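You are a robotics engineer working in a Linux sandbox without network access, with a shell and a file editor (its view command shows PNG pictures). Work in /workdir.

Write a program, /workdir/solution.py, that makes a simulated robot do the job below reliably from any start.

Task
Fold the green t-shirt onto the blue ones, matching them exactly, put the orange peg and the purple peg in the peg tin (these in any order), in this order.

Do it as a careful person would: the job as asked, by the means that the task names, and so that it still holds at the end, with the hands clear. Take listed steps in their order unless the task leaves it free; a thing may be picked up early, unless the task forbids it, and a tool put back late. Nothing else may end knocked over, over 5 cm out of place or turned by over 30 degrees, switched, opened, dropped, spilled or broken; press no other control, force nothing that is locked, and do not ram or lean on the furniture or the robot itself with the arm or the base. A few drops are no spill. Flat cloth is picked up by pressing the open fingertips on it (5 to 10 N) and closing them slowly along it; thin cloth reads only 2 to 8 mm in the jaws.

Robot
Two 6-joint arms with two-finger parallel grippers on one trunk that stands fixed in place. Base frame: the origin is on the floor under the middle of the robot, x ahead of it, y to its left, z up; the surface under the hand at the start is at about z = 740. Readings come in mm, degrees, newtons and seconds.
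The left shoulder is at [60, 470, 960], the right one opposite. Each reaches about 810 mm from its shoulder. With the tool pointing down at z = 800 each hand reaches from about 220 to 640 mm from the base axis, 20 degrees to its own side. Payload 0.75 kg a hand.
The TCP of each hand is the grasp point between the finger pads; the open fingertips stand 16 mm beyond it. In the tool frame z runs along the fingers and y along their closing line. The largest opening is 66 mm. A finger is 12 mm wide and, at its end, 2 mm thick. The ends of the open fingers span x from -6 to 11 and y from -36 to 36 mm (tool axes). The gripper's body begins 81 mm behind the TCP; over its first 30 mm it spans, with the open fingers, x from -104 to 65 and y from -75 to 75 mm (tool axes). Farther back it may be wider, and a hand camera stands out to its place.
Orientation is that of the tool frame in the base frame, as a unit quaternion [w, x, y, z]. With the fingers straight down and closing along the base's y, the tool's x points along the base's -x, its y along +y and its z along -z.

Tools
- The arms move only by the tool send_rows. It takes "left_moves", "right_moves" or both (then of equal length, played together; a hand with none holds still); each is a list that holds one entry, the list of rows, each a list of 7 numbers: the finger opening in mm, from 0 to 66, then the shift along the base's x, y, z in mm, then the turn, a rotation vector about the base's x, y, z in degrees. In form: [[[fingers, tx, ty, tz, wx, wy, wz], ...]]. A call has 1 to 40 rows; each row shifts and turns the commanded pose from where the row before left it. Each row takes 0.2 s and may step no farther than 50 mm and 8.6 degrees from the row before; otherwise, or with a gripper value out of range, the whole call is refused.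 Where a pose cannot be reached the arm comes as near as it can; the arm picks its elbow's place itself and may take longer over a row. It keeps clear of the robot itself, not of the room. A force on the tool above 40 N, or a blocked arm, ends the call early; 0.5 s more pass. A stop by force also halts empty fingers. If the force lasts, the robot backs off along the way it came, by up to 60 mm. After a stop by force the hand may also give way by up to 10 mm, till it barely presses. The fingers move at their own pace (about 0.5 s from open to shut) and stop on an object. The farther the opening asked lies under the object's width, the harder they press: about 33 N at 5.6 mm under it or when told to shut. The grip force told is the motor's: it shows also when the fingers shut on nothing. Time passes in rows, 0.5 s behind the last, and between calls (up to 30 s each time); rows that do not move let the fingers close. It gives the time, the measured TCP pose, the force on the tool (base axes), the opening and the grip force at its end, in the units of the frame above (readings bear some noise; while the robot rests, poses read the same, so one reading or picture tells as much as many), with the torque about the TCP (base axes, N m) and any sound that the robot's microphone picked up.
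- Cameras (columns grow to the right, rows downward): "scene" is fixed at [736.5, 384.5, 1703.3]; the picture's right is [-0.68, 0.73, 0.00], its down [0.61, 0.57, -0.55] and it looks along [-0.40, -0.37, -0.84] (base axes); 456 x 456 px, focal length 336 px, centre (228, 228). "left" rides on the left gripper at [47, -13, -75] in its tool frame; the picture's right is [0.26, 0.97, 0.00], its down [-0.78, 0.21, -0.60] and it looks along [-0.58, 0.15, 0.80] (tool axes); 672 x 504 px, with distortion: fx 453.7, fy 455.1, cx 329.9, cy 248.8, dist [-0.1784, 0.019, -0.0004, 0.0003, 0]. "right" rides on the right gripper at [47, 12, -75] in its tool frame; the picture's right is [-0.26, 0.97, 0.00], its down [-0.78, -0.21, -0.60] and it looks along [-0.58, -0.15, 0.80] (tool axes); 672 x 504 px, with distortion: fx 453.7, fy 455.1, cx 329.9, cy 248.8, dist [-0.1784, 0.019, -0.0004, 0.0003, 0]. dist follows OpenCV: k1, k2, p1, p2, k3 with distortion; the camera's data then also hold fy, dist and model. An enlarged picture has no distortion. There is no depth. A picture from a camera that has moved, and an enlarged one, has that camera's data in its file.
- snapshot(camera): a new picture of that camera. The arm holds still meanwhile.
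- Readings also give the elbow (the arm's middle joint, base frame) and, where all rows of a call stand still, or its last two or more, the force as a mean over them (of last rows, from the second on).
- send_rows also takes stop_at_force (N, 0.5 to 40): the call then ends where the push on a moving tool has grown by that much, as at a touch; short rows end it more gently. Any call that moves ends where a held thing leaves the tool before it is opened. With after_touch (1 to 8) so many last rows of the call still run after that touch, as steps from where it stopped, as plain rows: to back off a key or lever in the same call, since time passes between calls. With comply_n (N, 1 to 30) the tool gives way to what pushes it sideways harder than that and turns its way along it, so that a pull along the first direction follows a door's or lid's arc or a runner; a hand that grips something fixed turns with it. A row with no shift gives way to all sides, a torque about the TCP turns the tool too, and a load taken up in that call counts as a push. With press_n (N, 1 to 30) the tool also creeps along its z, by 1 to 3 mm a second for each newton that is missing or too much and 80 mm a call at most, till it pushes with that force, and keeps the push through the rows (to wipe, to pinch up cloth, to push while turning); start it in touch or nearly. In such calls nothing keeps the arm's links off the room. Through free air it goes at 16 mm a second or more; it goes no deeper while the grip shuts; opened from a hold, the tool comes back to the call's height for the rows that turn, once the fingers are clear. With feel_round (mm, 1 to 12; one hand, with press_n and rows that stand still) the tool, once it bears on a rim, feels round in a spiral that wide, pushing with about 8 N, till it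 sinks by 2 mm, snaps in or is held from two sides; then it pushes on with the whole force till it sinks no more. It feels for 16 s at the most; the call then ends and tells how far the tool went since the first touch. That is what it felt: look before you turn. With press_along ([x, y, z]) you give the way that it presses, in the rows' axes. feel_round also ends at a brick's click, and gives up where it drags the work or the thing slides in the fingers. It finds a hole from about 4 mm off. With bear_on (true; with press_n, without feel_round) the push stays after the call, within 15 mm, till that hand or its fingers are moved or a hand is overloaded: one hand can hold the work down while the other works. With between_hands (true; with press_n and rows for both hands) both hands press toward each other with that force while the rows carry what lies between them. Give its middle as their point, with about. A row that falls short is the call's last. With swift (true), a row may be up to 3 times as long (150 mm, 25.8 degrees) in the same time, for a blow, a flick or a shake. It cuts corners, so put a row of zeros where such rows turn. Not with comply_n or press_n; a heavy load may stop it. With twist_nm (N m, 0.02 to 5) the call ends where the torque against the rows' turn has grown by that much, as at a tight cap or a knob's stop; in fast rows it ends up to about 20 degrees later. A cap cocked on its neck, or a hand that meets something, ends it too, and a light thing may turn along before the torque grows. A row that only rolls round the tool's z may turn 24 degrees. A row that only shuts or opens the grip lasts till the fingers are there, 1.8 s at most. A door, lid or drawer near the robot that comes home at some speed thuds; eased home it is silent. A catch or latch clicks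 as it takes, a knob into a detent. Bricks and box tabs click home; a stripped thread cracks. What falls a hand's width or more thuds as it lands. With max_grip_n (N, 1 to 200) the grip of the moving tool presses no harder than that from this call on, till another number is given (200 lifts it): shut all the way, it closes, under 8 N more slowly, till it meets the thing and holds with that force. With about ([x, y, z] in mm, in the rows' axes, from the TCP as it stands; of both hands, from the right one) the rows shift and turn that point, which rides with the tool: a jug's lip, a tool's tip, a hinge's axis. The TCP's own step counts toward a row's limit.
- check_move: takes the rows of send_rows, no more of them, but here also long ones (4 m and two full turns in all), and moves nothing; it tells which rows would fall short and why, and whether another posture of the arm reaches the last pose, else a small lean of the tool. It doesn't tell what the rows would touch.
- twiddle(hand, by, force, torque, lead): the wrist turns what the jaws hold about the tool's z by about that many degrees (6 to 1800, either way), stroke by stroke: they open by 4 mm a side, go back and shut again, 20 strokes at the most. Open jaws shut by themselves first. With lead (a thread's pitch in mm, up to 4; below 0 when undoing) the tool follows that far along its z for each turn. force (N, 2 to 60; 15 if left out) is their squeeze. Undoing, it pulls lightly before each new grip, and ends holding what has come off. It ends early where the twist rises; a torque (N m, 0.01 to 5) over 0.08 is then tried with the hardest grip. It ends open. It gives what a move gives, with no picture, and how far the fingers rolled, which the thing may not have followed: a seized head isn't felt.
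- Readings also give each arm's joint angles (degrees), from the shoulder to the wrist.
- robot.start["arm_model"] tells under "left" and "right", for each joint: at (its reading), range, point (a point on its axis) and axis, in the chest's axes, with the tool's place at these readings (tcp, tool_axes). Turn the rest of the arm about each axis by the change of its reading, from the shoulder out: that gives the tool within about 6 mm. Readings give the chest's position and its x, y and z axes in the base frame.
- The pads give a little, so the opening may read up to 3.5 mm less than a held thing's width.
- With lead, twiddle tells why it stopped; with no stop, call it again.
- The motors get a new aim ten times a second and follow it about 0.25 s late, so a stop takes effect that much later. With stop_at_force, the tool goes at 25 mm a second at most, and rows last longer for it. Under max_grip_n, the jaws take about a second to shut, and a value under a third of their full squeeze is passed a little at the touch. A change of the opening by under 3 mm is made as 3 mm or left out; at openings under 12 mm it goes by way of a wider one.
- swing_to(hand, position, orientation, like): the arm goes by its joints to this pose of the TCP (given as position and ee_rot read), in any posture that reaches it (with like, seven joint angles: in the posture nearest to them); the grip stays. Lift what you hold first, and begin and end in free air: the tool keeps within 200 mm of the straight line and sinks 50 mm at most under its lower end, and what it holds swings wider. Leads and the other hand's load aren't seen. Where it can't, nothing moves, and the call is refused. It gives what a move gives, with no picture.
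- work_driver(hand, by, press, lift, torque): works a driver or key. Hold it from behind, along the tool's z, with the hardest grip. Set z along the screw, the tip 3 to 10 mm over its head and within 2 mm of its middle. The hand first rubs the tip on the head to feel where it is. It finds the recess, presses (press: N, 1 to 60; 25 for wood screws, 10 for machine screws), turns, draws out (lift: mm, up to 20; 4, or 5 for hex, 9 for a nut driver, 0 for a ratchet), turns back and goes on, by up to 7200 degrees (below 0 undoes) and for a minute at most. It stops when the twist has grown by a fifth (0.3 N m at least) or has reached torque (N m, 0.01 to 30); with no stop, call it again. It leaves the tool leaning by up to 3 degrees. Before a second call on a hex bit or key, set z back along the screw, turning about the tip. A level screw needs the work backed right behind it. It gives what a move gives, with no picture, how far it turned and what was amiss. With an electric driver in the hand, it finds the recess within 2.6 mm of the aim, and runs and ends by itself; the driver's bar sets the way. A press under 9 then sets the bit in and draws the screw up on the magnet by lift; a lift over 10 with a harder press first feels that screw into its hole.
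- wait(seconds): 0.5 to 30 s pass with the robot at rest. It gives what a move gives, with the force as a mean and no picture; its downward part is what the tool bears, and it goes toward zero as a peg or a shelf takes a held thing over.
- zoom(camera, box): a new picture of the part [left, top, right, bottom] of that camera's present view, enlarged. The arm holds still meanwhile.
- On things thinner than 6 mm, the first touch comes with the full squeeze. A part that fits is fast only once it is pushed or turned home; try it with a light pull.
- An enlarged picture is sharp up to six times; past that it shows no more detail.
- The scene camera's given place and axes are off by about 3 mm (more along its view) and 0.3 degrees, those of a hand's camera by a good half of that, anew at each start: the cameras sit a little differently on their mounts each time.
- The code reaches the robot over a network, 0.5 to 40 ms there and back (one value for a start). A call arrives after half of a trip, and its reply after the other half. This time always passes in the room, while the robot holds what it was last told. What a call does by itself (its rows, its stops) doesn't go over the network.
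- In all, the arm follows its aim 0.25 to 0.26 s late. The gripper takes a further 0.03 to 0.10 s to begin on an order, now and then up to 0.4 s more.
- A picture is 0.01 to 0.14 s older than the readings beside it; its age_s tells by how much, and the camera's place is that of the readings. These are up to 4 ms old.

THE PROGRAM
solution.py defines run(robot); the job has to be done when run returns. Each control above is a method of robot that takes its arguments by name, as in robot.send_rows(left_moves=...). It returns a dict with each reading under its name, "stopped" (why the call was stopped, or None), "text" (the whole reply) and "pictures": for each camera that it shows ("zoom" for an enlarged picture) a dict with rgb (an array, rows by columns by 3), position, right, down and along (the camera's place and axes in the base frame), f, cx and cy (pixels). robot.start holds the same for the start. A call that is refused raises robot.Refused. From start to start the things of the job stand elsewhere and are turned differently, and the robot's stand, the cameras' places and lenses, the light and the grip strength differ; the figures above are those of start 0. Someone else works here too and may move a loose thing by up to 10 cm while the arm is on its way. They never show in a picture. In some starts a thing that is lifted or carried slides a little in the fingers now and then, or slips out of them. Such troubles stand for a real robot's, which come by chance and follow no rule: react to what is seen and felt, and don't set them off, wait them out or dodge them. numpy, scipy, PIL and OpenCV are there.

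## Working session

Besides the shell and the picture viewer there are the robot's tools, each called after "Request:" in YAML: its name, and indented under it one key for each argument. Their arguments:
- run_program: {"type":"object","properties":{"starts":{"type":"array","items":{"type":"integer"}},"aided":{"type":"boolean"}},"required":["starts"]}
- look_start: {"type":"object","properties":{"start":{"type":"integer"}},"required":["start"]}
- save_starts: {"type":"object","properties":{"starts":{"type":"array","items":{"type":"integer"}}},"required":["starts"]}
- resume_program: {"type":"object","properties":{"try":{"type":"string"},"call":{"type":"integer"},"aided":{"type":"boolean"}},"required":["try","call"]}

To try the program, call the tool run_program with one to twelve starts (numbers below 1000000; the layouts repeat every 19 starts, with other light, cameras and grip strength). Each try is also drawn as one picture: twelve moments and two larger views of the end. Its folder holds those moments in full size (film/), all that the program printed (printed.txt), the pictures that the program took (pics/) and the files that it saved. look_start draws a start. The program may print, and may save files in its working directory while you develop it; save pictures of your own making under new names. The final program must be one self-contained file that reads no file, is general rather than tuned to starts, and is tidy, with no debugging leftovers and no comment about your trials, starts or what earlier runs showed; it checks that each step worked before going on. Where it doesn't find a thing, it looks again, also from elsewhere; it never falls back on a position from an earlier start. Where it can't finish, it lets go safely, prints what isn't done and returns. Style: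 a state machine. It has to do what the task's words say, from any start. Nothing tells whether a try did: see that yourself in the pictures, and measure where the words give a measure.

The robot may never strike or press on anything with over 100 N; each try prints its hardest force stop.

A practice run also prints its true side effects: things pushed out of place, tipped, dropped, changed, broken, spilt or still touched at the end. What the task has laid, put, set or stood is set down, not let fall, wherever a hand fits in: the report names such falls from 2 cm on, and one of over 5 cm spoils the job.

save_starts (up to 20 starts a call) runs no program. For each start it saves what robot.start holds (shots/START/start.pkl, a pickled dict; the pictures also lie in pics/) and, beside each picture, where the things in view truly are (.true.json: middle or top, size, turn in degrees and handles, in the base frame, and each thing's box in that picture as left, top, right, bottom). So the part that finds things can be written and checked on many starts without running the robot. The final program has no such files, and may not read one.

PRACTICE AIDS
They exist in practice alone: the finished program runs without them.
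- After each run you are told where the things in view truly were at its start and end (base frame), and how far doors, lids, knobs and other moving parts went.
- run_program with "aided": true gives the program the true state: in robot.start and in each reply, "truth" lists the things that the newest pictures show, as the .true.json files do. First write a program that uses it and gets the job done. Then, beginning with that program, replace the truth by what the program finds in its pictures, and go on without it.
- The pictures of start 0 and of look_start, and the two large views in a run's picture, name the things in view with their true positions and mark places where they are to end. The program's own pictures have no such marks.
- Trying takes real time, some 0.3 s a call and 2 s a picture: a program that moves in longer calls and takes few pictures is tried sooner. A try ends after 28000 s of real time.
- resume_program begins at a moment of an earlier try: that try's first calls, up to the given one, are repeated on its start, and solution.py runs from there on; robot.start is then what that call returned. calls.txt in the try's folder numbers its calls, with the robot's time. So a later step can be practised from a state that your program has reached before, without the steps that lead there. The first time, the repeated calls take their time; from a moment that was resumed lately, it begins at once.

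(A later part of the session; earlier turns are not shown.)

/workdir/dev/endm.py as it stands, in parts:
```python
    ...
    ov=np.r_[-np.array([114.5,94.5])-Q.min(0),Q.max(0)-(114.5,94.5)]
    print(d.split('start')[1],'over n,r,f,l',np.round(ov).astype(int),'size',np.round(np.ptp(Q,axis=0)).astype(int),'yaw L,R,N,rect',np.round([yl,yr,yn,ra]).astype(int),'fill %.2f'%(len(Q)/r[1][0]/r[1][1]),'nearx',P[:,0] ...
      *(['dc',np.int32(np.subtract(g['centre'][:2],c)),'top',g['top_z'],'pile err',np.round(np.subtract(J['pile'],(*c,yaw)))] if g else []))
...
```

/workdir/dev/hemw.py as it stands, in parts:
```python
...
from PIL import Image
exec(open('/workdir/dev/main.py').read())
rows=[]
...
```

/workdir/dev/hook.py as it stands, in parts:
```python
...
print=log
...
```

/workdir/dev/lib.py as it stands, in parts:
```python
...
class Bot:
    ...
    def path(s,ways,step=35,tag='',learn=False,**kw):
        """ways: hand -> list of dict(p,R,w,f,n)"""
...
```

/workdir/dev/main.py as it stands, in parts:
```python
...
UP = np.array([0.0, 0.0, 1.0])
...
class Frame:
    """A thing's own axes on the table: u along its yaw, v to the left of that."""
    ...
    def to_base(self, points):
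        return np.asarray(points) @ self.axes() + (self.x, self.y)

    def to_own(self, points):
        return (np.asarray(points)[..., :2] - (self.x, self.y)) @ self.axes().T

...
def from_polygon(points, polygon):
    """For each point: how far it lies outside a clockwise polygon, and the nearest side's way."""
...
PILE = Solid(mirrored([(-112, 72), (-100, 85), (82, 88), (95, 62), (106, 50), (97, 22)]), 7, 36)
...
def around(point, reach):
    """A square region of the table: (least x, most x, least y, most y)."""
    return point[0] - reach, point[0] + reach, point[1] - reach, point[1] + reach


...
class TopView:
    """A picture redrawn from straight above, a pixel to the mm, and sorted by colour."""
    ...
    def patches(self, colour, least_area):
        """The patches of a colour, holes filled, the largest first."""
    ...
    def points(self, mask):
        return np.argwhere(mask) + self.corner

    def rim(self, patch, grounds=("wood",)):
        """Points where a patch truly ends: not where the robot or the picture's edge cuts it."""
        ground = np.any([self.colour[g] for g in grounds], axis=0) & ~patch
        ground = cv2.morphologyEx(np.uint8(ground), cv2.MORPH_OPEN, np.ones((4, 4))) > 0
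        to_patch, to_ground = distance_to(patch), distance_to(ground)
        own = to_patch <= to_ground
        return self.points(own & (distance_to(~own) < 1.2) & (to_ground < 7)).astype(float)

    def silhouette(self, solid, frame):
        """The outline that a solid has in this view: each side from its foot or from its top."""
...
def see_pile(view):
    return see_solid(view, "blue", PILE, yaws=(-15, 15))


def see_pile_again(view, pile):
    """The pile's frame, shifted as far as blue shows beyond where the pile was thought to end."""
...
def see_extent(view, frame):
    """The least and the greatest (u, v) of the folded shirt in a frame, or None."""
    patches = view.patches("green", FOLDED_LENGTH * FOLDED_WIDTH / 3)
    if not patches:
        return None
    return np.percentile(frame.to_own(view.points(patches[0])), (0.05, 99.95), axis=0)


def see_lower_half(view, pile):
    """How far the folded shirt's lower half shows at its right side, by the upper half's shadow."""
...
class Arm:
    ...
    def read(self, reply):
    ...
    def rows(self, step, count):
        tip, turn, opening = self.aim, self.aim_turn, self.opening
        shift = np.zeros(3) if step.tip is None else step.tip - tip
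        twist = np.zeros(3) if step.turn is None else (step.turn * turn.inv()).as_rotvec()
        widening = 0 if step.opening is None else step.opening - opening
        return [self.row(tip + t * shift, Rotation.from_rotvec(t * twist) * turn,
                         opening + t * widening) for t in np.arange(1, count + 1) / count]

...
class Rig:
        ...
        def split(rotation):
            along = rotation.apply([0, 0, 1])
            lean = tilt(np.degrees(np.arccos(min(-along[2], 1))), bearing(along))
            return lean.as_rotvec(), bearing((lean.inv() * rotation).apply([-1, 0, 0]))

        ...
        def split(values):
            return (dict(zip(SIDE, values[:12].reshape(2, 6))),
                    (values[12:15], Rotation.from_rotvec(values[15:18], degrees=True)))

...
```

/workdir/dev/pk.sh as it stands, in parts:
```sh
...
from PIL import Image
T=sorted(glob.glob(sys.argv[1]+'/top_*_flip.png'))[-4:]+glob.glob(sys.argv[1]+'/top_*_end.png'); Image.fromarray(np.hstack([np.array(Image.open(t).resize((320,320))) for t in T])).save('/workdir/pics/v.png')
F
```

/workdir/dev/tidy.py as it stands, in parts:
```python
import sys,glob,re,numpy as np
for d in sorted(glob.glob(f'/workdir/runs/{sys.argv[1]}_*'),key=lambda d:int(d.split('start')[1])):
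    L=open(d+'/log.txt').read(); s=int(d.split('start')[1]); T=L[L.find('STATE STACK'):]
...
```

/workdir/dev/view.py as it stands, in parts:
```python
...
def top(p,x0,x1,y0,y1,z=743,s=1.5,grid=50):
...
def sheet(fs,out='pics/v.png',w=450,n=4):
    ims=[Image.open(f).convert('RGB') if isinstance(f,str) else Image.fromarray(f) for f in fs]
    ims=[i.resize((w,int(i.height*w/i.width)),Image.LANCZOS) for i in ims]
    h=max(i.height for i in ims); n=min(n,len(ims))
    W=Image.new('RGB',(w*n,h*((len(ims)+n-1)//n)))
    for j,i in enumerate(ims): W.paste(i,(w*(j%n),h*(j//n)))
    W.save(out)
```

```bash
cd /workdir; cp dev/main.py solution.py; cp dev/main.py dev/final_a.py; grep -n -i -E "trial|start [0-9]|run 0|debug|todo|open\(" solution.py; ls runs/046_start570/pics | tail -12; cat runs/046_start570/pics/$(ls runs/046_start570/pics | grep json | tail -1)
```

```text
117_right.json
117_right.png
127_right.json
127_right.png
135_right.json
135_right.png
143_right.json
143_right.png
151_right.json
151_right.png
159_right.json
159_right.png
{"position": [288.9, -440.5, 1210.0], "right": [-0.3042, -0.9517, 0.0402], "down": [-0.9448, 0.3068, 0.1147], "along": [-0.1215, -0.0031, -0.9926], "f": 453.7, "cx": 329.9, "cy": 248.8, "fy": 455.1, "dist": [-0.1784, 0.019, -0.0004, 0.0003, 0], "model": "radial", "age_s": 0.078}
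```

Request:
run_program:
  starts: [589,590,591,592,593,594,595,596,597,598,599,600]

```text
start 589: the program ran to its end; ended at 332 s after 183 calls; force stops 0; side effects: none; picture: runs/048_start589/film.png
truly, at the start (base frame, mm): green t-shirt middle [413.0, -20.0, 742.0], its own corners (two of the hem, then the upper outer ends) [[182.0, -187.0, 742.0], [182.0, 146.0, 742.0], [528.0, 232.0, 743.0], [528.0, -272.0, 743.0]], the middle of its top edge [616.0, -20.0, 742.0], 100% lying open; orange peg middle [314.0, 396.0, 748.0], turned 149.0 degrees; wash tin top [575.0, -424.0, 744.0], turned -77.0 degrees; purple peg middle [386.0, 224.0, 748.0], turned -138.0 degrees; peg tin middle [575.0, -424.0, 762.0], turned -77.0 degrees; folded blue t-shirt middle [295.0, -439.0, 771.0], turned -93.0 degrees; folded blue t-shirt middle [293.0, -439.0, 750.0], turned -96.0 degrees; potted basil middle [797.0, -710.0, 822.0], turned -90.0 degrees
truly, at the end (base frame, mm): green t-shirt middle [298.0, -431.0, 797.0], its own corners (two of the hem, then the upper outer ends) [[399.0, -384.0, 787.0], [382.0, -498.0, 788.0], [331.0, -381.0, 801.0], [319.0, -459.0, 792.0]], the middle of its top edge [400.0, -437.0, 790.0], 24% lying open; orange peg middle [562.0, -425.0, 752.0], turned -84.0 degrees; wash tin top [573.0, -425.0, 744.0], turned -78.0 degrees; purple peg middle [591.0, -427.0, 752.0], turned 101.0 degrees; peg tin middle [573.0, -425.0, 762.0], turned -78.0 degrees; folded blue t-shirt middle [295.0, -439.0, 771.0], turned -93.0 degrees; folded blue t-shirt middle [293.0, -439.0, 750.0], turned -96.0 degrees; potted basil middle [797.0, -710.0, 822.0], turned -90.0 degrees

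start 590: the program ran to its end; ended at 407 s after 230 calls; force stops 0; side effects: none; picture: runs/048_start590/film.png
truly, at the start (base frame, mm): green t-shirt middle [424.0, -20.0, 742.0], its own corners (two of the hem, then the upper outer ends) [[193.0, -187.0, 742.0], [193.0, 146.0, 742.0], [539.0, 232.0, 743.0], [538.0, -272.0, 743.0]], the middle of its top edge [627.0, -20.0, 742.0], 100% lying open; orange peg middle [334.0, 308.0, 748.0], turned -90.0 degrees; wash tin top [569.0, -369.0, 744.0], turned -101.0 degrees; purple peg middle [605.0, 288.0, 748.0], turned -101.0 degrees; folded blue t-shirt middle [307.0, -436.0, 771.0], turned -89.0 degrees; peg tin middle [569.0, -369.0, 762.0], turned -101.0 degrees; folded blue t-shirt middle [305.0, -433.0, 750.0], turned -91.0 degrees
truly, at the end (base frame, mm): green t-shirt middle [316.0, -440.0, 795.0], its own corners (two of the hem, then the upper outer ends) [[424.0, -386.0, 786.0], [396.0, -522.0, 786.0], [360.0, -377.0, 797.0], [337.0, -469.0, 790.0]], the middle of its top edge [417.0, -446.0, 789.0], 24% lying open; orange peg middle [582.0, -374.0, 752.0], turned 77.0 degrees; wash tin top [571.0, -369.0, 744.0], turned -102.0 degrees; purple peg middle [563.0, -367.0, 752.0], turned 77.0 degrees; folded blue t-shirt middle [307.0, -436.0, 771.0], turned -89.0 degrees; folded blue t-shirt middle [305.0, -433.0, 750.0], turned -91.0 degrees; peg tin middle [571.0, -369.0, 762.0], turned -102.0 degrees

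start 591: the program ran to its end; ended at 343 s after 204 calls; force stops 0; side effects: none; picture: runs/048_start591/film.png
truly, at the start (base frame, mm): green t-shirt middle [413.0, -20.0, 742.0], its own corners (two of the hem, then the upper outer ends) [[181.0, -187.0, 742.0], [182.0, 146.0, 742.0], [528.0, 232.0, 743.0], [528.0, -273.0, 743.0]], the middle of its top edge [616.0, -20.0, 742.0], 100% lying open; orange peg middle [288.0, 395.0, 748.0], turned 141.0 degrees; wash tin top [592.0, -334.0, 744.0], turned -86.0 degrees; purple peg middle [367.0, 299.0, 748.0], turned -8.0 degrees; folded blue t-shirt middle [295.0, -422.0, 771.0], turned -92.0 degrees; folded blue t-shirt middle [294.0, -421.0, 750.0], turned -95.0 degrees
truly, at the end (base frame, mm): green t-shirt middle [298.0, -423.0, 796.0], its own corners (two of the hem, then the upper outer ends) [[399.0, -355.0, 787.0], [389.0, -480.0, 787.0], [339.0, -365.0, 805.0], [316.0, -435.0, 794.0]], the middle of its top edge [400.0, -423.0, 789.0], 24% lying open; orange peg middle [575.0, -333.0, 752.0], turned -89.0 degrees; wash tin top [587.0, -335.0, 744.0], turned -87.0 degrees; purple peg middle [611.0, -336.0, 752.0], turned -91.0 degrees; folded blue t-shirt middle [295.0, -422.0, 771.0], turned -92.0 degrees; peg tin middle [587.0, -335.0, 762.0], turned -87.0 degrees

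start 592: the program ran to its end; ended at 362 s after 211 calls; force stops 0; side effects: none; picture: runs/048_start592/film.png
truly, at the start (base frame, mm): green t-shirt middle [417.0, -95.0, 742.0], its own corners (two of the hem, then the upper outer ends) [[182.0, -257.0, 742.0], [189.0, 76.0, 742.0], [537.0, 155.0, 743.0], [527.0, -350.0, 743.0]], the middle of its top edge [620.0, -99.0, 742.0], 100% lying open; orange peg middle [329.0, 299.0, 748.0], turned -3.0 degrees; wash tin top [598.0, -514.0, 744.0], turned -73.0 degrees; purple peg middle [210.0, 186.0, 748.0], turned -177.0 degrees; folded blue t-shirt middle [308.0, -574.0, 771.0], turned -90.0 degrees; folded blue t-shirt middle [306.0, -572.0, 750.0], turned -93.0 degrees
truly, at the end (base frame, mm): green t-shirt middle [304.0, -562.0, 795.0], its own corners (two of the hem, then the upper outer ends) [[398.0, -516.0, 786.0], [380.0, -625.0, 787.0], [346.0, -533.0, 786.0], [332.0, -585.0, 790.0]], the middle of its top edge [410.0, -567.0, 787.0], 27% lying open; orange peg middle [611.0, -511.0, 752.0], turned -83.0 degrees; wash tin top [594.0, -515.0, 744.0], turned -75.0 degrees; purple peg middle [583.0, -517.0, 752.0], turned 102.0 degrees; peg tin middle [594.0, -515.0, 762.0], turned -75.0 degrees; folded blue t-shirt middle [308.0, -574.0, 771.0], turned -90.0 degrees; folded blue t-shirt middle [306.0, -572.0, 750.0], turned -93.0 degrees

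start 593: the program ran to its end; ended at 331 s after 182 calls; force stops 0; side effects: none; picture: runs/048_start593/film.png
truly, at the start (base frame, mm): green t-shirt middle [463.0, -70.0, 742.0], its own corners (two of the hem, then the upper outer ends) [[231.0, -237.0, 742.0], [232.0, 96.0, 742.0], [578.0, 182.0, 743.0], [578.0, -323.0, 743.0]], the middle of its top edge [666.0, -70.0, 742.0], 100% lying open; orange peg middle [350.0, 393.0, 748.0], turned -53.0 degrees; wash tin top [620.0, -400.0, 744.0], turned -95.0 degrees; purple peg middle [288.0, 246.0, 748.0], turned 154.0 degrees; folded blue t-shirt middle [359.0, -481.0, 771.0], turned -87.0 degrees; folded blue t-shirt middle [358.0, -477.0, 750.0], turned -90.0 degrees; peg tin middle [620.0, -400.0, 762.0], turned -95.0 degrees
truly, at the end (base frame, mm): green t-shirt middle [348.0, -475.0, 796.0], its own corners (two of the hem, then the upper outer ends) [[437.0, -406.0, 787.0], [435.0, -517.0, 788.0], [377.0, -431.0, 802.0], [375.0, -488.0, 795.0]], the middle of its top edge [454.0, -474.0, 787.0], 25% lying open; orange peg middle [608.0, -399.0, 752.0], turned 86.0 degrees; wash tin top [618.0, -400.0, 744.0], turned -94.0 degrees; purple peg middle [636.0, -400.0, 752.0], turned 84.0 degrees; folded blue t-shirt middle [359.0, -481.0, 771.0], turned -87.0 degrees; folded blue t-shirt middle [358.0, -477.0, 750.0], turned -90.0 degrees; peg tin middle [618.0, -400.0, 762.0], turned -94.0 degrees

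start 594: the program ran to its end; ended at 348 s after 201 calls; force stops 0; side effects: none; picture: runs/048_start594/film.png
truly, at the start (base frame, mm): green t-shirt middle [413.0, -120.0, 742.0], its own corners (two of the hem, then the upper outer ends) [[181.0, -287.0, 742.0], [182.0, 46.0, 742.0], [528.0, 132.0, 743.0], [528.0, -373.0, 743.0]], the middle of its top edge [616.0, -120.0, 742.0], 100% lying open; orange peg middle [336.0, 382.0, 748.0], turned -137.0 degrees; wash tin top [509.0, -520.0, 744.0], turned -89.0 degrees; purple peg middle [229.0, 132.0, 748.0], turned -179.0 degrees; folded blue t-shirt middle [299.0, -535.0, 771.0], turned -96.0 degrees; folded blue t-shirt middle [297.0, -537.0, 750.0], turned -98.0 degrees
truly, at the end (base frame, mm): green t-shirt middle [299.0, -534.0, 795.0], its own corners (two of the hem, then the upper outer ends) [[409.0, -489.0, 796.0], [378.0, -612.0, 795.0], [341.0, -479.0, 791.0], [318.0, -552.0, 790.0]], the middle of its top edge [401.0, -544.0, 789.0], 26% lying open; orange peg middle [495.0, -509.0, 752.0], turned 89.0 degrees; wash tin top [509.0, -520.0, 744.0], turned -89.0 degrees; purple peg middle [518.0, -516.0, 752.0], turned 92.0 degrees; folded blue t-shirt middle [299.0, -535.0, 771.0], turned -96.0 degrees; folded blue t-shirt middle [297.0, -537.0, 750.0], turned -98.0 degrees; peg tin middle [509.0, -520.0, 762.0], turned -89.0 degrees

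start 595: the program ran to its end; ended at 379 s after 216 calls; force stops 0; side effects: none; picture: runs/048_start595/film.png
truly, at the start (base frame, mm): green t-shirt middle [463.0, -120.0, 742.0], its own corners (two of the hem, then the upper outer ends) [[231.0, -287.0, 742.0], [232.0, 46.0, 742.0], [578.0, 132.0, 743.0], [578.0, -373.0, 743.0]], the middle of its top edge [666.0, -120.0, 742.0], 100% lying open; orange peg middle [288.0, 130.0, 748.0], turned 6.0 degrees; wash tin top [663.0, -448.0, 744.0], turned -58.0 degrees; purple peg middle [430.0, 161.0, 748.0], turned -80.0 degrees; folded blue t-shirt middle [345.0, -565.0, 771.0], turned -92.0 degrees; folded blue t-shirt middle [344.0, -564.0, 750.0], turned -94.0 degrees; peg tin middle [663.0, -448.0, 762.0], turned -58.0 degrees
truly, at the end (base frame, mm): green t-shirt middle [342.0, -568.0, 794.0], its own corners (two of the hem, then the upper outer ends) [[457.0, -520.0, 795.0], [422.0, -658.0, 787.0], [381.0, -520.0, 788.0], [365.0, -585.0, 789.0]], the middle of its top edge [445.0, -574.0, 789.0], 27% lying open; orange peg middle [671.0, -447.0, 752.0], turned -59.0 degrees; wash tin top [663.0, -447.0, 744.0], turned -58.0 degrees; purple peg middle [650.0, -456.0, 752.0], turned 121.0 degrees; folded blue t-shirt middle [345.0, -565.0, 771.0], turned -92.0 degrees; peg tin middle [663.0, -447.0, 762.0], turned -58.0 degrees; folded blue t-shirt middle [344.0, -564.0, 750.0], turned -94.0 degrees

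start 596: the program ran to its end; ended at 307 s after 170 calls; force stops 0; side effects: none; picture: runs/048_start596/film.png
truly, at the start (base frame, mm): green t-shirt middle [435.0, -7.0, 742.0], its own corners (two of the hem, then the upper outer ends) [[203.0, -172.0, 742.0], [205.0, 161.0, 742.0], [551.0, 244.0, 743.0], [549.0, -260.0, 743.0]], the middle of its top edge [638.0, -8.0, 742.0], 100% lying open; orange peg middle [250.0, 306.0, 748.0], turned -179.0 degrees; wash tin top [619.0, -385.0, 744.0], turned -119.0 degrees; purple peg middle [396.0, 241.0, 748.0], turned -29.0 degrees; folded blue t-shirt middle [299.0, -388.0, 771.0], turned -86.0 degrees; folded blue t-shirt middle [300.0, -382.0, 750.0], turned -89.0 degrees
truly, at the end (base frame, mm): green t-shirt middle [302.0, -386.0, 795.0], its own corners (two of the hem, then the upper outer ends) [[387.0, -328.0, 787.0], [387.0, -445.0, 786.0], [337.0, -323.0, 798.0], [339.0, -410.0, 790.0]], the middle of its top edge [407.0, -370.0, 791.0], 25% lying open; orange peg middle [615.0, -381.0, 752.0], turned 61.0 degrees; wash tin top [622.0, -388.0, 744.0], turned -118.0 degrees; purple peg middle [638.0, -395.0, 752.0], turned -123.0 degrees; peg tin middle [622.0, -388.0, 762.0], turned -118.0 degrees; folded blue t-shirt middle [299.0, -388.0, 771.0], turned -86.0 degrees; folded blue t-shirt middle [300.0, -382.0, 750.0], turned -89.0 degrees; potted basil middle [797.0, -710.0, 822.0], turned -90.0 degrees

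start 597: the program ran to its end; ended at 382 s after 214 calls; force stops 0; side effects: none; picture: runs/048_start597/film.png
truly, at the start (base frame, mm): green t-shirt middle [413.0, -20.0, 742.0], its own corners (two of the hem, then the upper outer ends) [[181.0, -187.0, 742.0], [182.0, 146.0, 742.0], [528.0, 232.0, 743.0], [528.0, -273.0, 743.0]], the middle of its top edge [616.0, -20.0, 742.0], 100% lying open; orange peg middle [311.0, 220.0, 748.0], turned 22.0 degrees; purple peg middle [409.0, 325.0, 748.0], turned -80.0 degrees; peg tin middle [560.0, -358.0, 762.0], turned -89.0 degrees; folded blue t-shirt middle [304.0, -436.0, 771.0], turned -93.0 degrees; folded blue t-shirt middle [303.0, -436.0, 750.0], turned -96.0 degrees
truly, at the end (base frame, mm): green t-shirt middle [302.0, -431.0, 793.0], its own corners (two of the hem, then the upper outer ends) [[380.0, -356.0, 786.0], [368.0, -448.0, 793.0], [351.0, -377.0, 787.0], [333.0, -444.0, 791.0]], the middle of its top edge [414.0, -436.0, 783.0], 28% lying open; orange peg middle [546.0, -360.0, 752.0], turned -92.0 degrees; wash tin top [558.0, -358.0, 744.0], turned -90.0 degrees; purple peg middle [575.0, -359.0, 752.0], turned 90.0 degrees; folded blue t-shirt middle [304.0, -444.0, 771.0], turned -93.0 degrees; peg tin middle [558.0, -358.0, 762.0], turned -90.0 degrees

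start 598: the program ran to its end; ended at 342 s after 186 calls; force stops 0; side effects: none; picture: runs/048_start598/film.png
truly, at the start (base frame, mm): green t-shirt middle [440.0, -43.0, 742.0], its own corners (two of the hem, then the upper outer ends) [[214.0, -217.0, 742.0], [203.0, 116.0, 742.0], [547.0, 213.0, 743.0], [562.0, -291.0, 742.0]], the middle of its top edge [643.0, -36.0, 742.0], 100% lying open; orange peg middle [298.0, 201.0, 748.0], turned 174.0 degrees; wash tin top [655.0, -368.0, 744.0], turned -78.0 degrees; purple peg middle [581.0, 346.0, 748.0], turned 45.0 degrees; folded blue t-shirt middle [343.0, -493.0, 771.0], turned -91.0 degrees; folded blue t-shirt middle [341.0, -492.0, 750.0], turned -94.0 degrees; peg tin middle [655.0, -368.0, 762.0], turned -78.0 degrees
truly, at the end (base frame, mm): green t-shirt middle [338.0, -499.0, 796.0], its own corners (two of the hem, then the upper outer ends) [[445.0, -446.0, 788.0], [413.0, -588.0, 795.0], [365.0, -439.0, 791.0], [357.0, -517.0, 790.0]], the middle of its top edge [445.0, -499.0, 789.0], 26% lying open; orange peg middle [668.0, -367.0, 752.0], turned 101.0 degrees; purple peg middle [646.0, -375.0, 752.0], turned -77.0 degrees; folded blue t-shirt middle [343.0, -493.0, 771.0], turned -91.0 degrees; folded blue t-shirt middle [341.0, -492.0, 750.0], turned -94.0 degrees; peg tin middle [656.0, -367.0, 762.0], turned -78.0 degrees

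start 599: the program ran to its end; ended at 342 s after 182 calls; force stops 0; side effects: none; picture: runs/048_start599/film.png
truly, at the start (base frame, mm): green t-shirt middle [440.0, -49.0, 742.0], its own corners (two of the hem, then the upper outer ends) [[204.0, -209.0, 742.0], [214.0, 124.0, 742.0], [562.0, 200.0, 743.0], [547.0, -305.0, 743.0]], the middle of its top edge [643.0, -55.0, 742.0], 100% lying open; orange peg middle [319.0, 309.0, 748.0], turned 98.0 degrees; wash tin top [670.0, -386.0, 744.0], turned -96.0 degrees; purple peg middle [525.0, 334.0, 748.0], turned -103.0 degrees
truly, at the end (base frame, mm): green t-shirt middle [341.0, -476.0, 795.0], its own corners (two of the hem, then the upper outer ends) [[440.0, -413.0, 788.0], [436.0, -548.0, 787.0], [368.0, -419.0, 796.0], [368.0, -497.0, 790.0]], the middle of its top edge [443.0, -470.0, 789.0], 26% lying open; orange peg middle [681.0, -393.0, 752.0], turned -94.0 degrees; wash tin top [667.0, -385.0, 744.0], turned -95.0 degrees; purple peg middle [657.0, -391.0, 752.0], turned 88.0 degrees; folded blue t-shirt middle [346.0, -473.0, 771.0], turned -88.0 degrees; folded blue t-shirt middle [345.0, -469.0, 750.0], turned -91.0 degrees; peg tin middle [667.0, -385.0, 762.0], turned -95.0 degrees

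start 600: the program ran to its end; ended at 396 s after 223 calls; force stops 0; side effects: none; picture: runs/048_start600/film.png
truly, at the start (base frame, mm): green t-shirt middle [463.0, -70.0, 742.0], its own corners (two of the hem, then the upper outer ends) [[231.0, -237.0, 742.0], [232.0, 96.0, 742.0], [578.0, 182.0, 743.0], [578.0, -323.0, 743.0]], the middle of its top edge [666.0, -70.0, 742.0], 100% lying open; orange peg middle [402.0, 181.0, 748.0], turned -123.0 degrees; wash tin top [607.0, -446.0, 744.0], turned -70.0 degrees; purple peg middle [568.0, 286.0, 748.0], turned 64.0 degrees; folded blue t-shirt middle [346.0, -487.0, 771.0], turned -89.0 degrees; folded blue t-shirt middle [344.0, -484.0, 750.0], turned -91.0 degrees
truly, at the end (base frame, mm): green t-shirt middle [347.0, -485.0, 795.0], its own corners (two of the hem, then the upper outer ends) [[449.0, -431.0, 787.0], [448.0, -550.0, 788.0], [377.0, -431.0, 793.0], [371.0, -505.0, 790.0]], the middle of its top edge [449.0, -481.0, 789.0], 25% lying open; orange peg middle [617.0, -441.0, 752.0], turned 110.0 degrees; wash tin top [606.0, -446.0, 744.0], turned -70.0 degrees; purple peg middle [595.0, -451.0, 752.0], turned -71.0 degrees; folded blue t-shirt middle [346.0, -487.0, 771.0], turned -89.0 degrees; folded blue t-shirt middle [344.0, -484.0, 750.0], turned -91.0 degrees; peg tin middle [606.0, -446.0, 762.0], turned -70.0 degrees; potted basil middle [847.0, -760.0, 822.0], turned -90.0 degrees
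```

```bash
cd /workdir; cat runs/048_*/printed.txt; ls runs/048_start589/film; cat > dev/judge.py <<'E'
"""python3 dev/judge.py RUN : measures + sheet from the pictures of runs without hooks"""
import sys,glob,json,re; sys.path.insert(0,'/workdir/dev')
exec(open('/workdir/dev/main.py').read())
from PIL import Image
from view import sheet
def load(f):
    d=json.load(open(f)); p={k:(np.array(v) if isinstance(v,list) else v) for k,v in d.items()}; p['rgb']=np.array(Image.open(f[:-4]+'png').convert('RGB')); return p
fs=[]; rows=[]
for d in sorted(glob.glob(f'/workdir/runs/{sys.argv[1]}_*'),key=lambda d:int(d.split('start')[1])):
    s=d.split('start')[1]; O=[]
    for f in sorted(glob.glob(d+'/pics/*_right.json')):
        j=json.load(open(f))
        if j['along'][2]<-.95 and j['position'][2]>1130 and j['position'][1]<-100: O.append(f)
    P=[load(f) for f in O]; top=P[-1]['position']
    same=[p for p in P if np.linalg.norm((p['position']-top)[:2])<45]
    blue=[p for p in same if p['position'][2]<top[2]-12][-1]; ends=[p for p in same if p['position'][2]>=top[2]-12]
    v=TopView(blue,around(top,190),30); pile=see_pile(v); rim=v.rim(v.patches('blue',9000)[0],PILE.grounds)[::3]
    def miss(x): return from_polygon(v.eye[:2]+(rim-v.eye[:2])*(1+x[3]/400),v.silhouette(PILE,Frame(*x[:3])))[0]
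    x=least_squares(miss,[pile.x,pile.y,pile.yaw,0],loss='cauchy',f_scale=3).x; pile=Frame(*x[:3]); dz=x[3]-4
    out=[]
    for k,p in enumerate((ends[0],ends[-1])):
        p=dict(p,position=p['position']+dz*UP); v=TopView(p,around(top,190),55); q=see_pile_again(v,pile); e=see_extent(v,q); sh=see_lower_half(v,q)
        im=v.rgb.copy(); cv2.polylines(im,[np.int32((q.to_base(FOLDED/2*np.array([(1,1),(1,-1),(-1,-1),(-1,1)]))-v.corner)[:,::-1])],True,(255,255,255),1)
        im=np.ascontiguousarray(im[::-1,::-1][30:-30,30:-30]); cv2.putText(im,s+('' if k else ' flip'),(3,16),0,.55,(0,0,0),2)
        if k or len(sys.argv)>2: fs.append(im)
    Q=q.to_own(v.points(v.patches('green',9000)[0])); r=cv2.minAreaRect(np.float32(Q)); ov=np.r_[-FOLDED/2-e[0],e[1]-FOLDED/2]
    print(s,int(s)%19,'strokes',len(ends)-1,'over n,r,f,l',np.round(ov).astype(int),'size',np.round(e[1]-e[0]).astype(int),'yaw %.0f'%((r[2]+45)%90-45),'fill %.2f'%(len(Q)/r[1][0]/r[1][1]),'showing %.0f'%sh,'dz %.0f'%dz)
    rows.append(np.r_[ov,e[1]-e[0],sh])
print('mean',np.round(np.mean(rows,0),1),'sd',np.round(np.std(rows,0),1))
sheet(fs,'/workdir/pics/v.png',w=266 if len(sys.argv)>2 else 380,n=6 if len(sys.argv)>2 else 4)
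E
python3 dev/judge.py 048
```

```text
00_0s.png
01_23s.png
02_43s.png
03_62s.png
04_82s.png
05_101s.png
06_136s.png
07_165s.png
08_201s.png
09_236s.png
10_278s.png
11_332s.pngTraceback (most recent call last):
  File "/workdir/dev/judge.py", line 17, in <module>
    v=TopView(blue,around(top,190),30); pile=see_pile(v); rim=v.rim(v.patches('blue',9000)[0],PILE.grounds)[::3]
                                                                    ~~~~~~~~~~~~~~~~~~~~~~^^^
IndexError: list index out of range
```

View /workdir/pics/v.png

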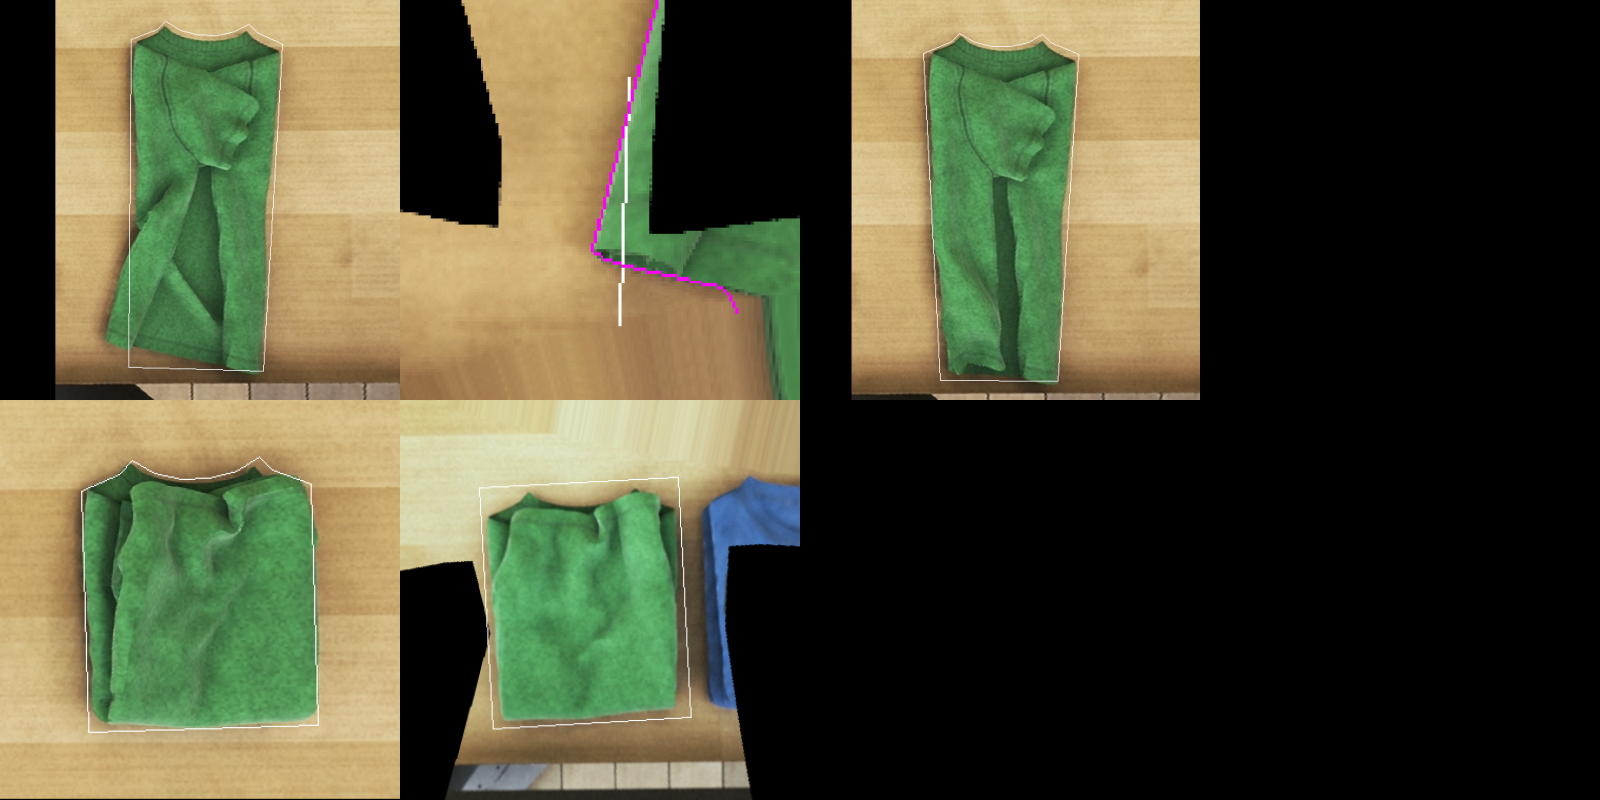

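```bash
cd /workdir; python3 - <<'E'
p='dev/judge.py'; s=open(p).read()
s=s.replace("""    blue=[p for p in same if p['position'][2]<top[2]-12][-1]; ends=[p for p in same if p['position'][2]>=top[2]-12]
""","""    isb=[bool(TopView(p,around(top,190),30).patches('blue',22000)) for p in same]
    blue=[p for p,b in zip(same,isb) if b][-1]; ends=[p for p,b in zip(same,isb) if not b]
""")
open(p,'w').write(s)
E
python3 dev/judge.py 048
```

```text
589 0 strokes 1 over n,r,f,l [-18  -7   4  -6] size [216 176] yaw -4 fill 0.90 showing 8 dz -15
590 1 strokes 1 over n,r,f,l [-21   8  15 -11] size [222 186] yaw -8 fill 0.76 showing 8 dz -13
591 2 strokes 1 over n,r,f,l [-19  -4   1  -6] size [211 179] yaw 2 fill 0.76 showing 8 dz -8
592 3 strokes 1 over n,r,f,l [-6  2 -4 13] size [219 204] yaw -6 fill 0.87 showing 0 dz -10
593 4 strokes 1 over n,r,f,l [ 2 -7 -8 -5] size [223 177] yaw -2 fill 0.76 showing 6 dz -3
594 5 strokes 1 over n,r,f,l [-14  -6  -2   1] size [212 185] yaw 3 fill 0.76 showing 0 dz -13
595 6 strokes 1 over n,r,f,l [-13   8  -3  -2] size [213 195] yaw -1 fill 0.78 showing 7 dz -10
596 7 strokes 1 over n,r,f,l [-16  -3   1  -3] size [213 183] yaw -2 fill 0.76 showing 10 dz -11
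597 8 strokes 3 over n,r,f,l [-9 -4 -1  9] size [219 194] yaw 3 fill 0.89 showing 0 dz -11
598 9 strokes 1 over n,r,f,l [-10  16   0 -15] size [219 190] yaw -3 fill 0.76 showing 22 dz -5
599 10 strokes 1 over n,r,f,l [-12  12  -8  -4] size [209 197] yaw -1 fill 0.88 showing 18 dz -9
600 11 strokes 2 over n,r,f,l [-15   0   3  -8] size [217 181] yaw 0 fill 0.78 showing 16 dz -4
mean [-1.260e+01  1.300e+00 -2.000e-01 -3.000e+00  2.162e+02  1.873e+02
  8.600e+00] sd [5.9 7.6 5.8 7.6 4.2 8.3 6.8]
```

View /workdir/pics/v.png

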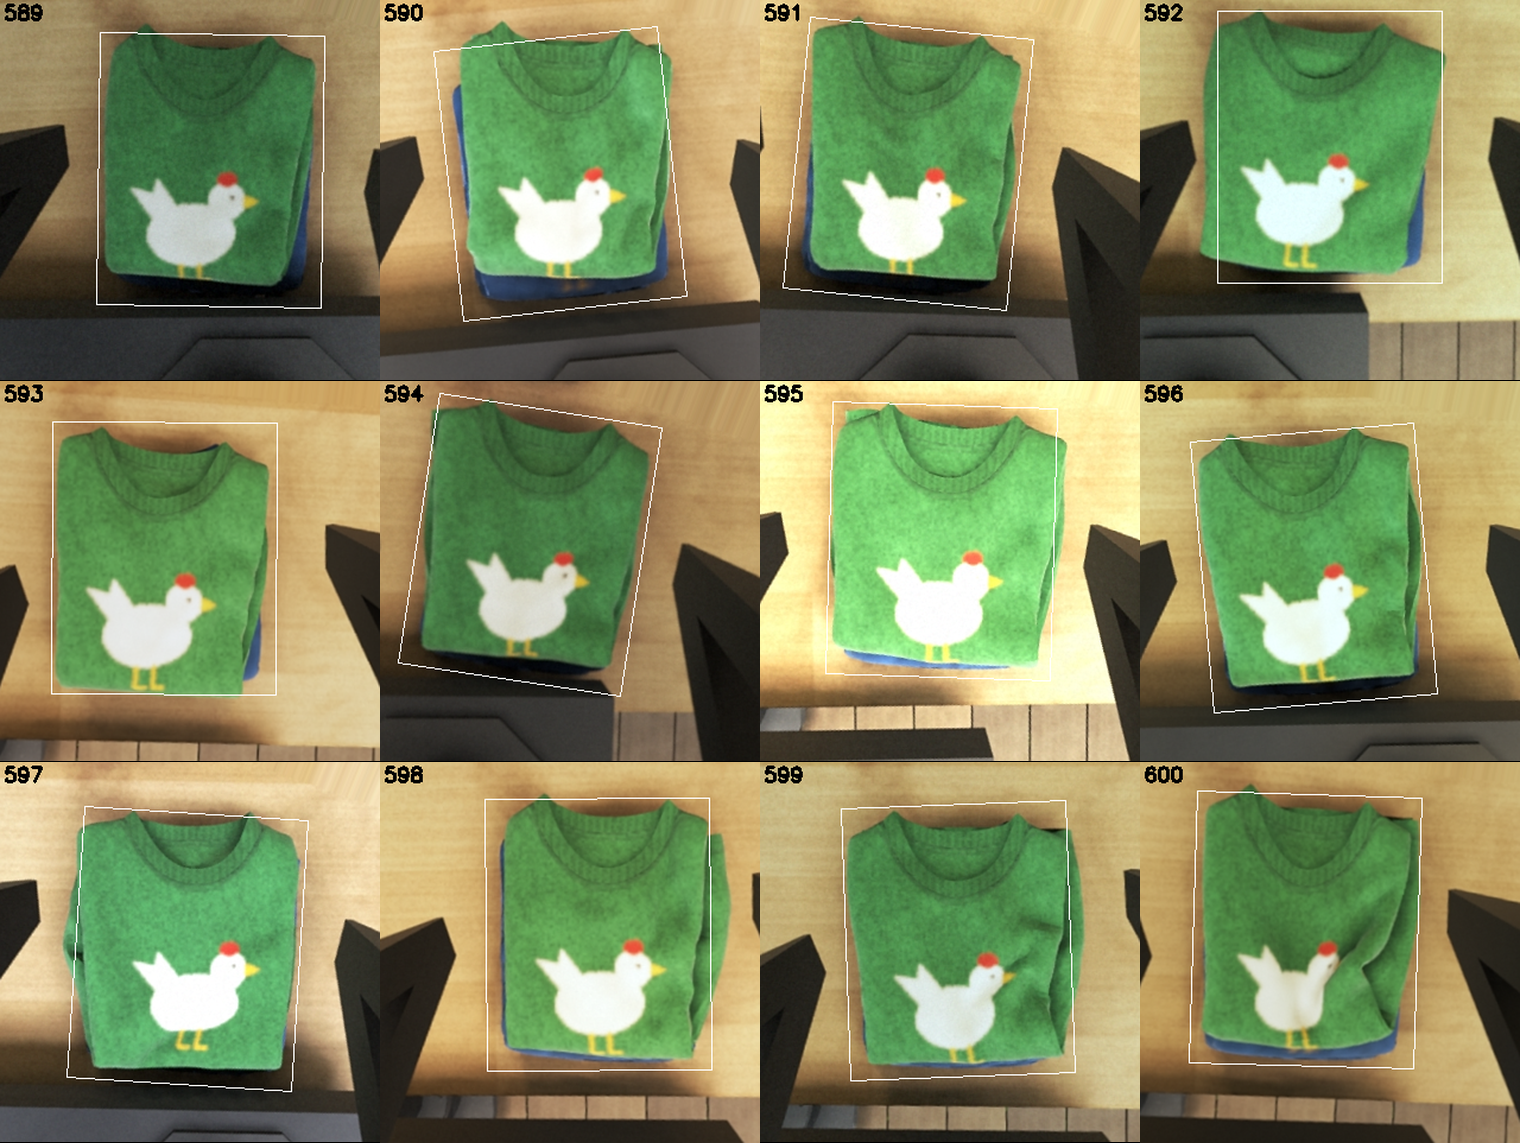

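```bash
cd /workdir; for s in 598 599 600 590; do echo $s $(ls runs/048_start$s/pics | grep png | sed 's/.png//; s/_right/r/; s/_left/l/; s/_zoom/z/' | tail -38); done; python3 dev/judge.py 048 both >/dev/null
```

```text
598 029z 032z 041z 043z 044z 047z 050r 060z 063l 073z 076r 085l 096z 097z 099z 108z 110z 113r 117r 121r 131r 139r 141z 142z 145l 159z 160z 162z 165r 174r 180r 182z 185l 200z 202z 205r 214r 219r
599 028z 029z 031z 040z 043z 044z 045z 048r 058z 061l 071z 074r 083l 095z 097z 106z 108z 111r 115r 119r 129r 137r 139z 140z 144l 157z 158z 159z 163r 172r 177r 180z 183l 196z 198z 202r 211r 216r
600 071z 072z 081z 082z 083z 084z 088r 097z 101l 109z 113r 121l 132z 134z 142z 145z 147r 151r 155r 164r 172r 180r 183z 184z 187l 200z 201z 203z 207r 215r 221r 223z 226l 241z 243z 246r 255r 260r
590 082z 086r 095z 099l 107z 111r 119l 129z 132z 134z 142z 145z 147r 149r 153r 159z 162z 164r 166r 170r 179r 187r 190z 191z 194l 207z 208z 210z 213r 222r 228r 230z 233l 248z 250z 253r 262r 267r
```

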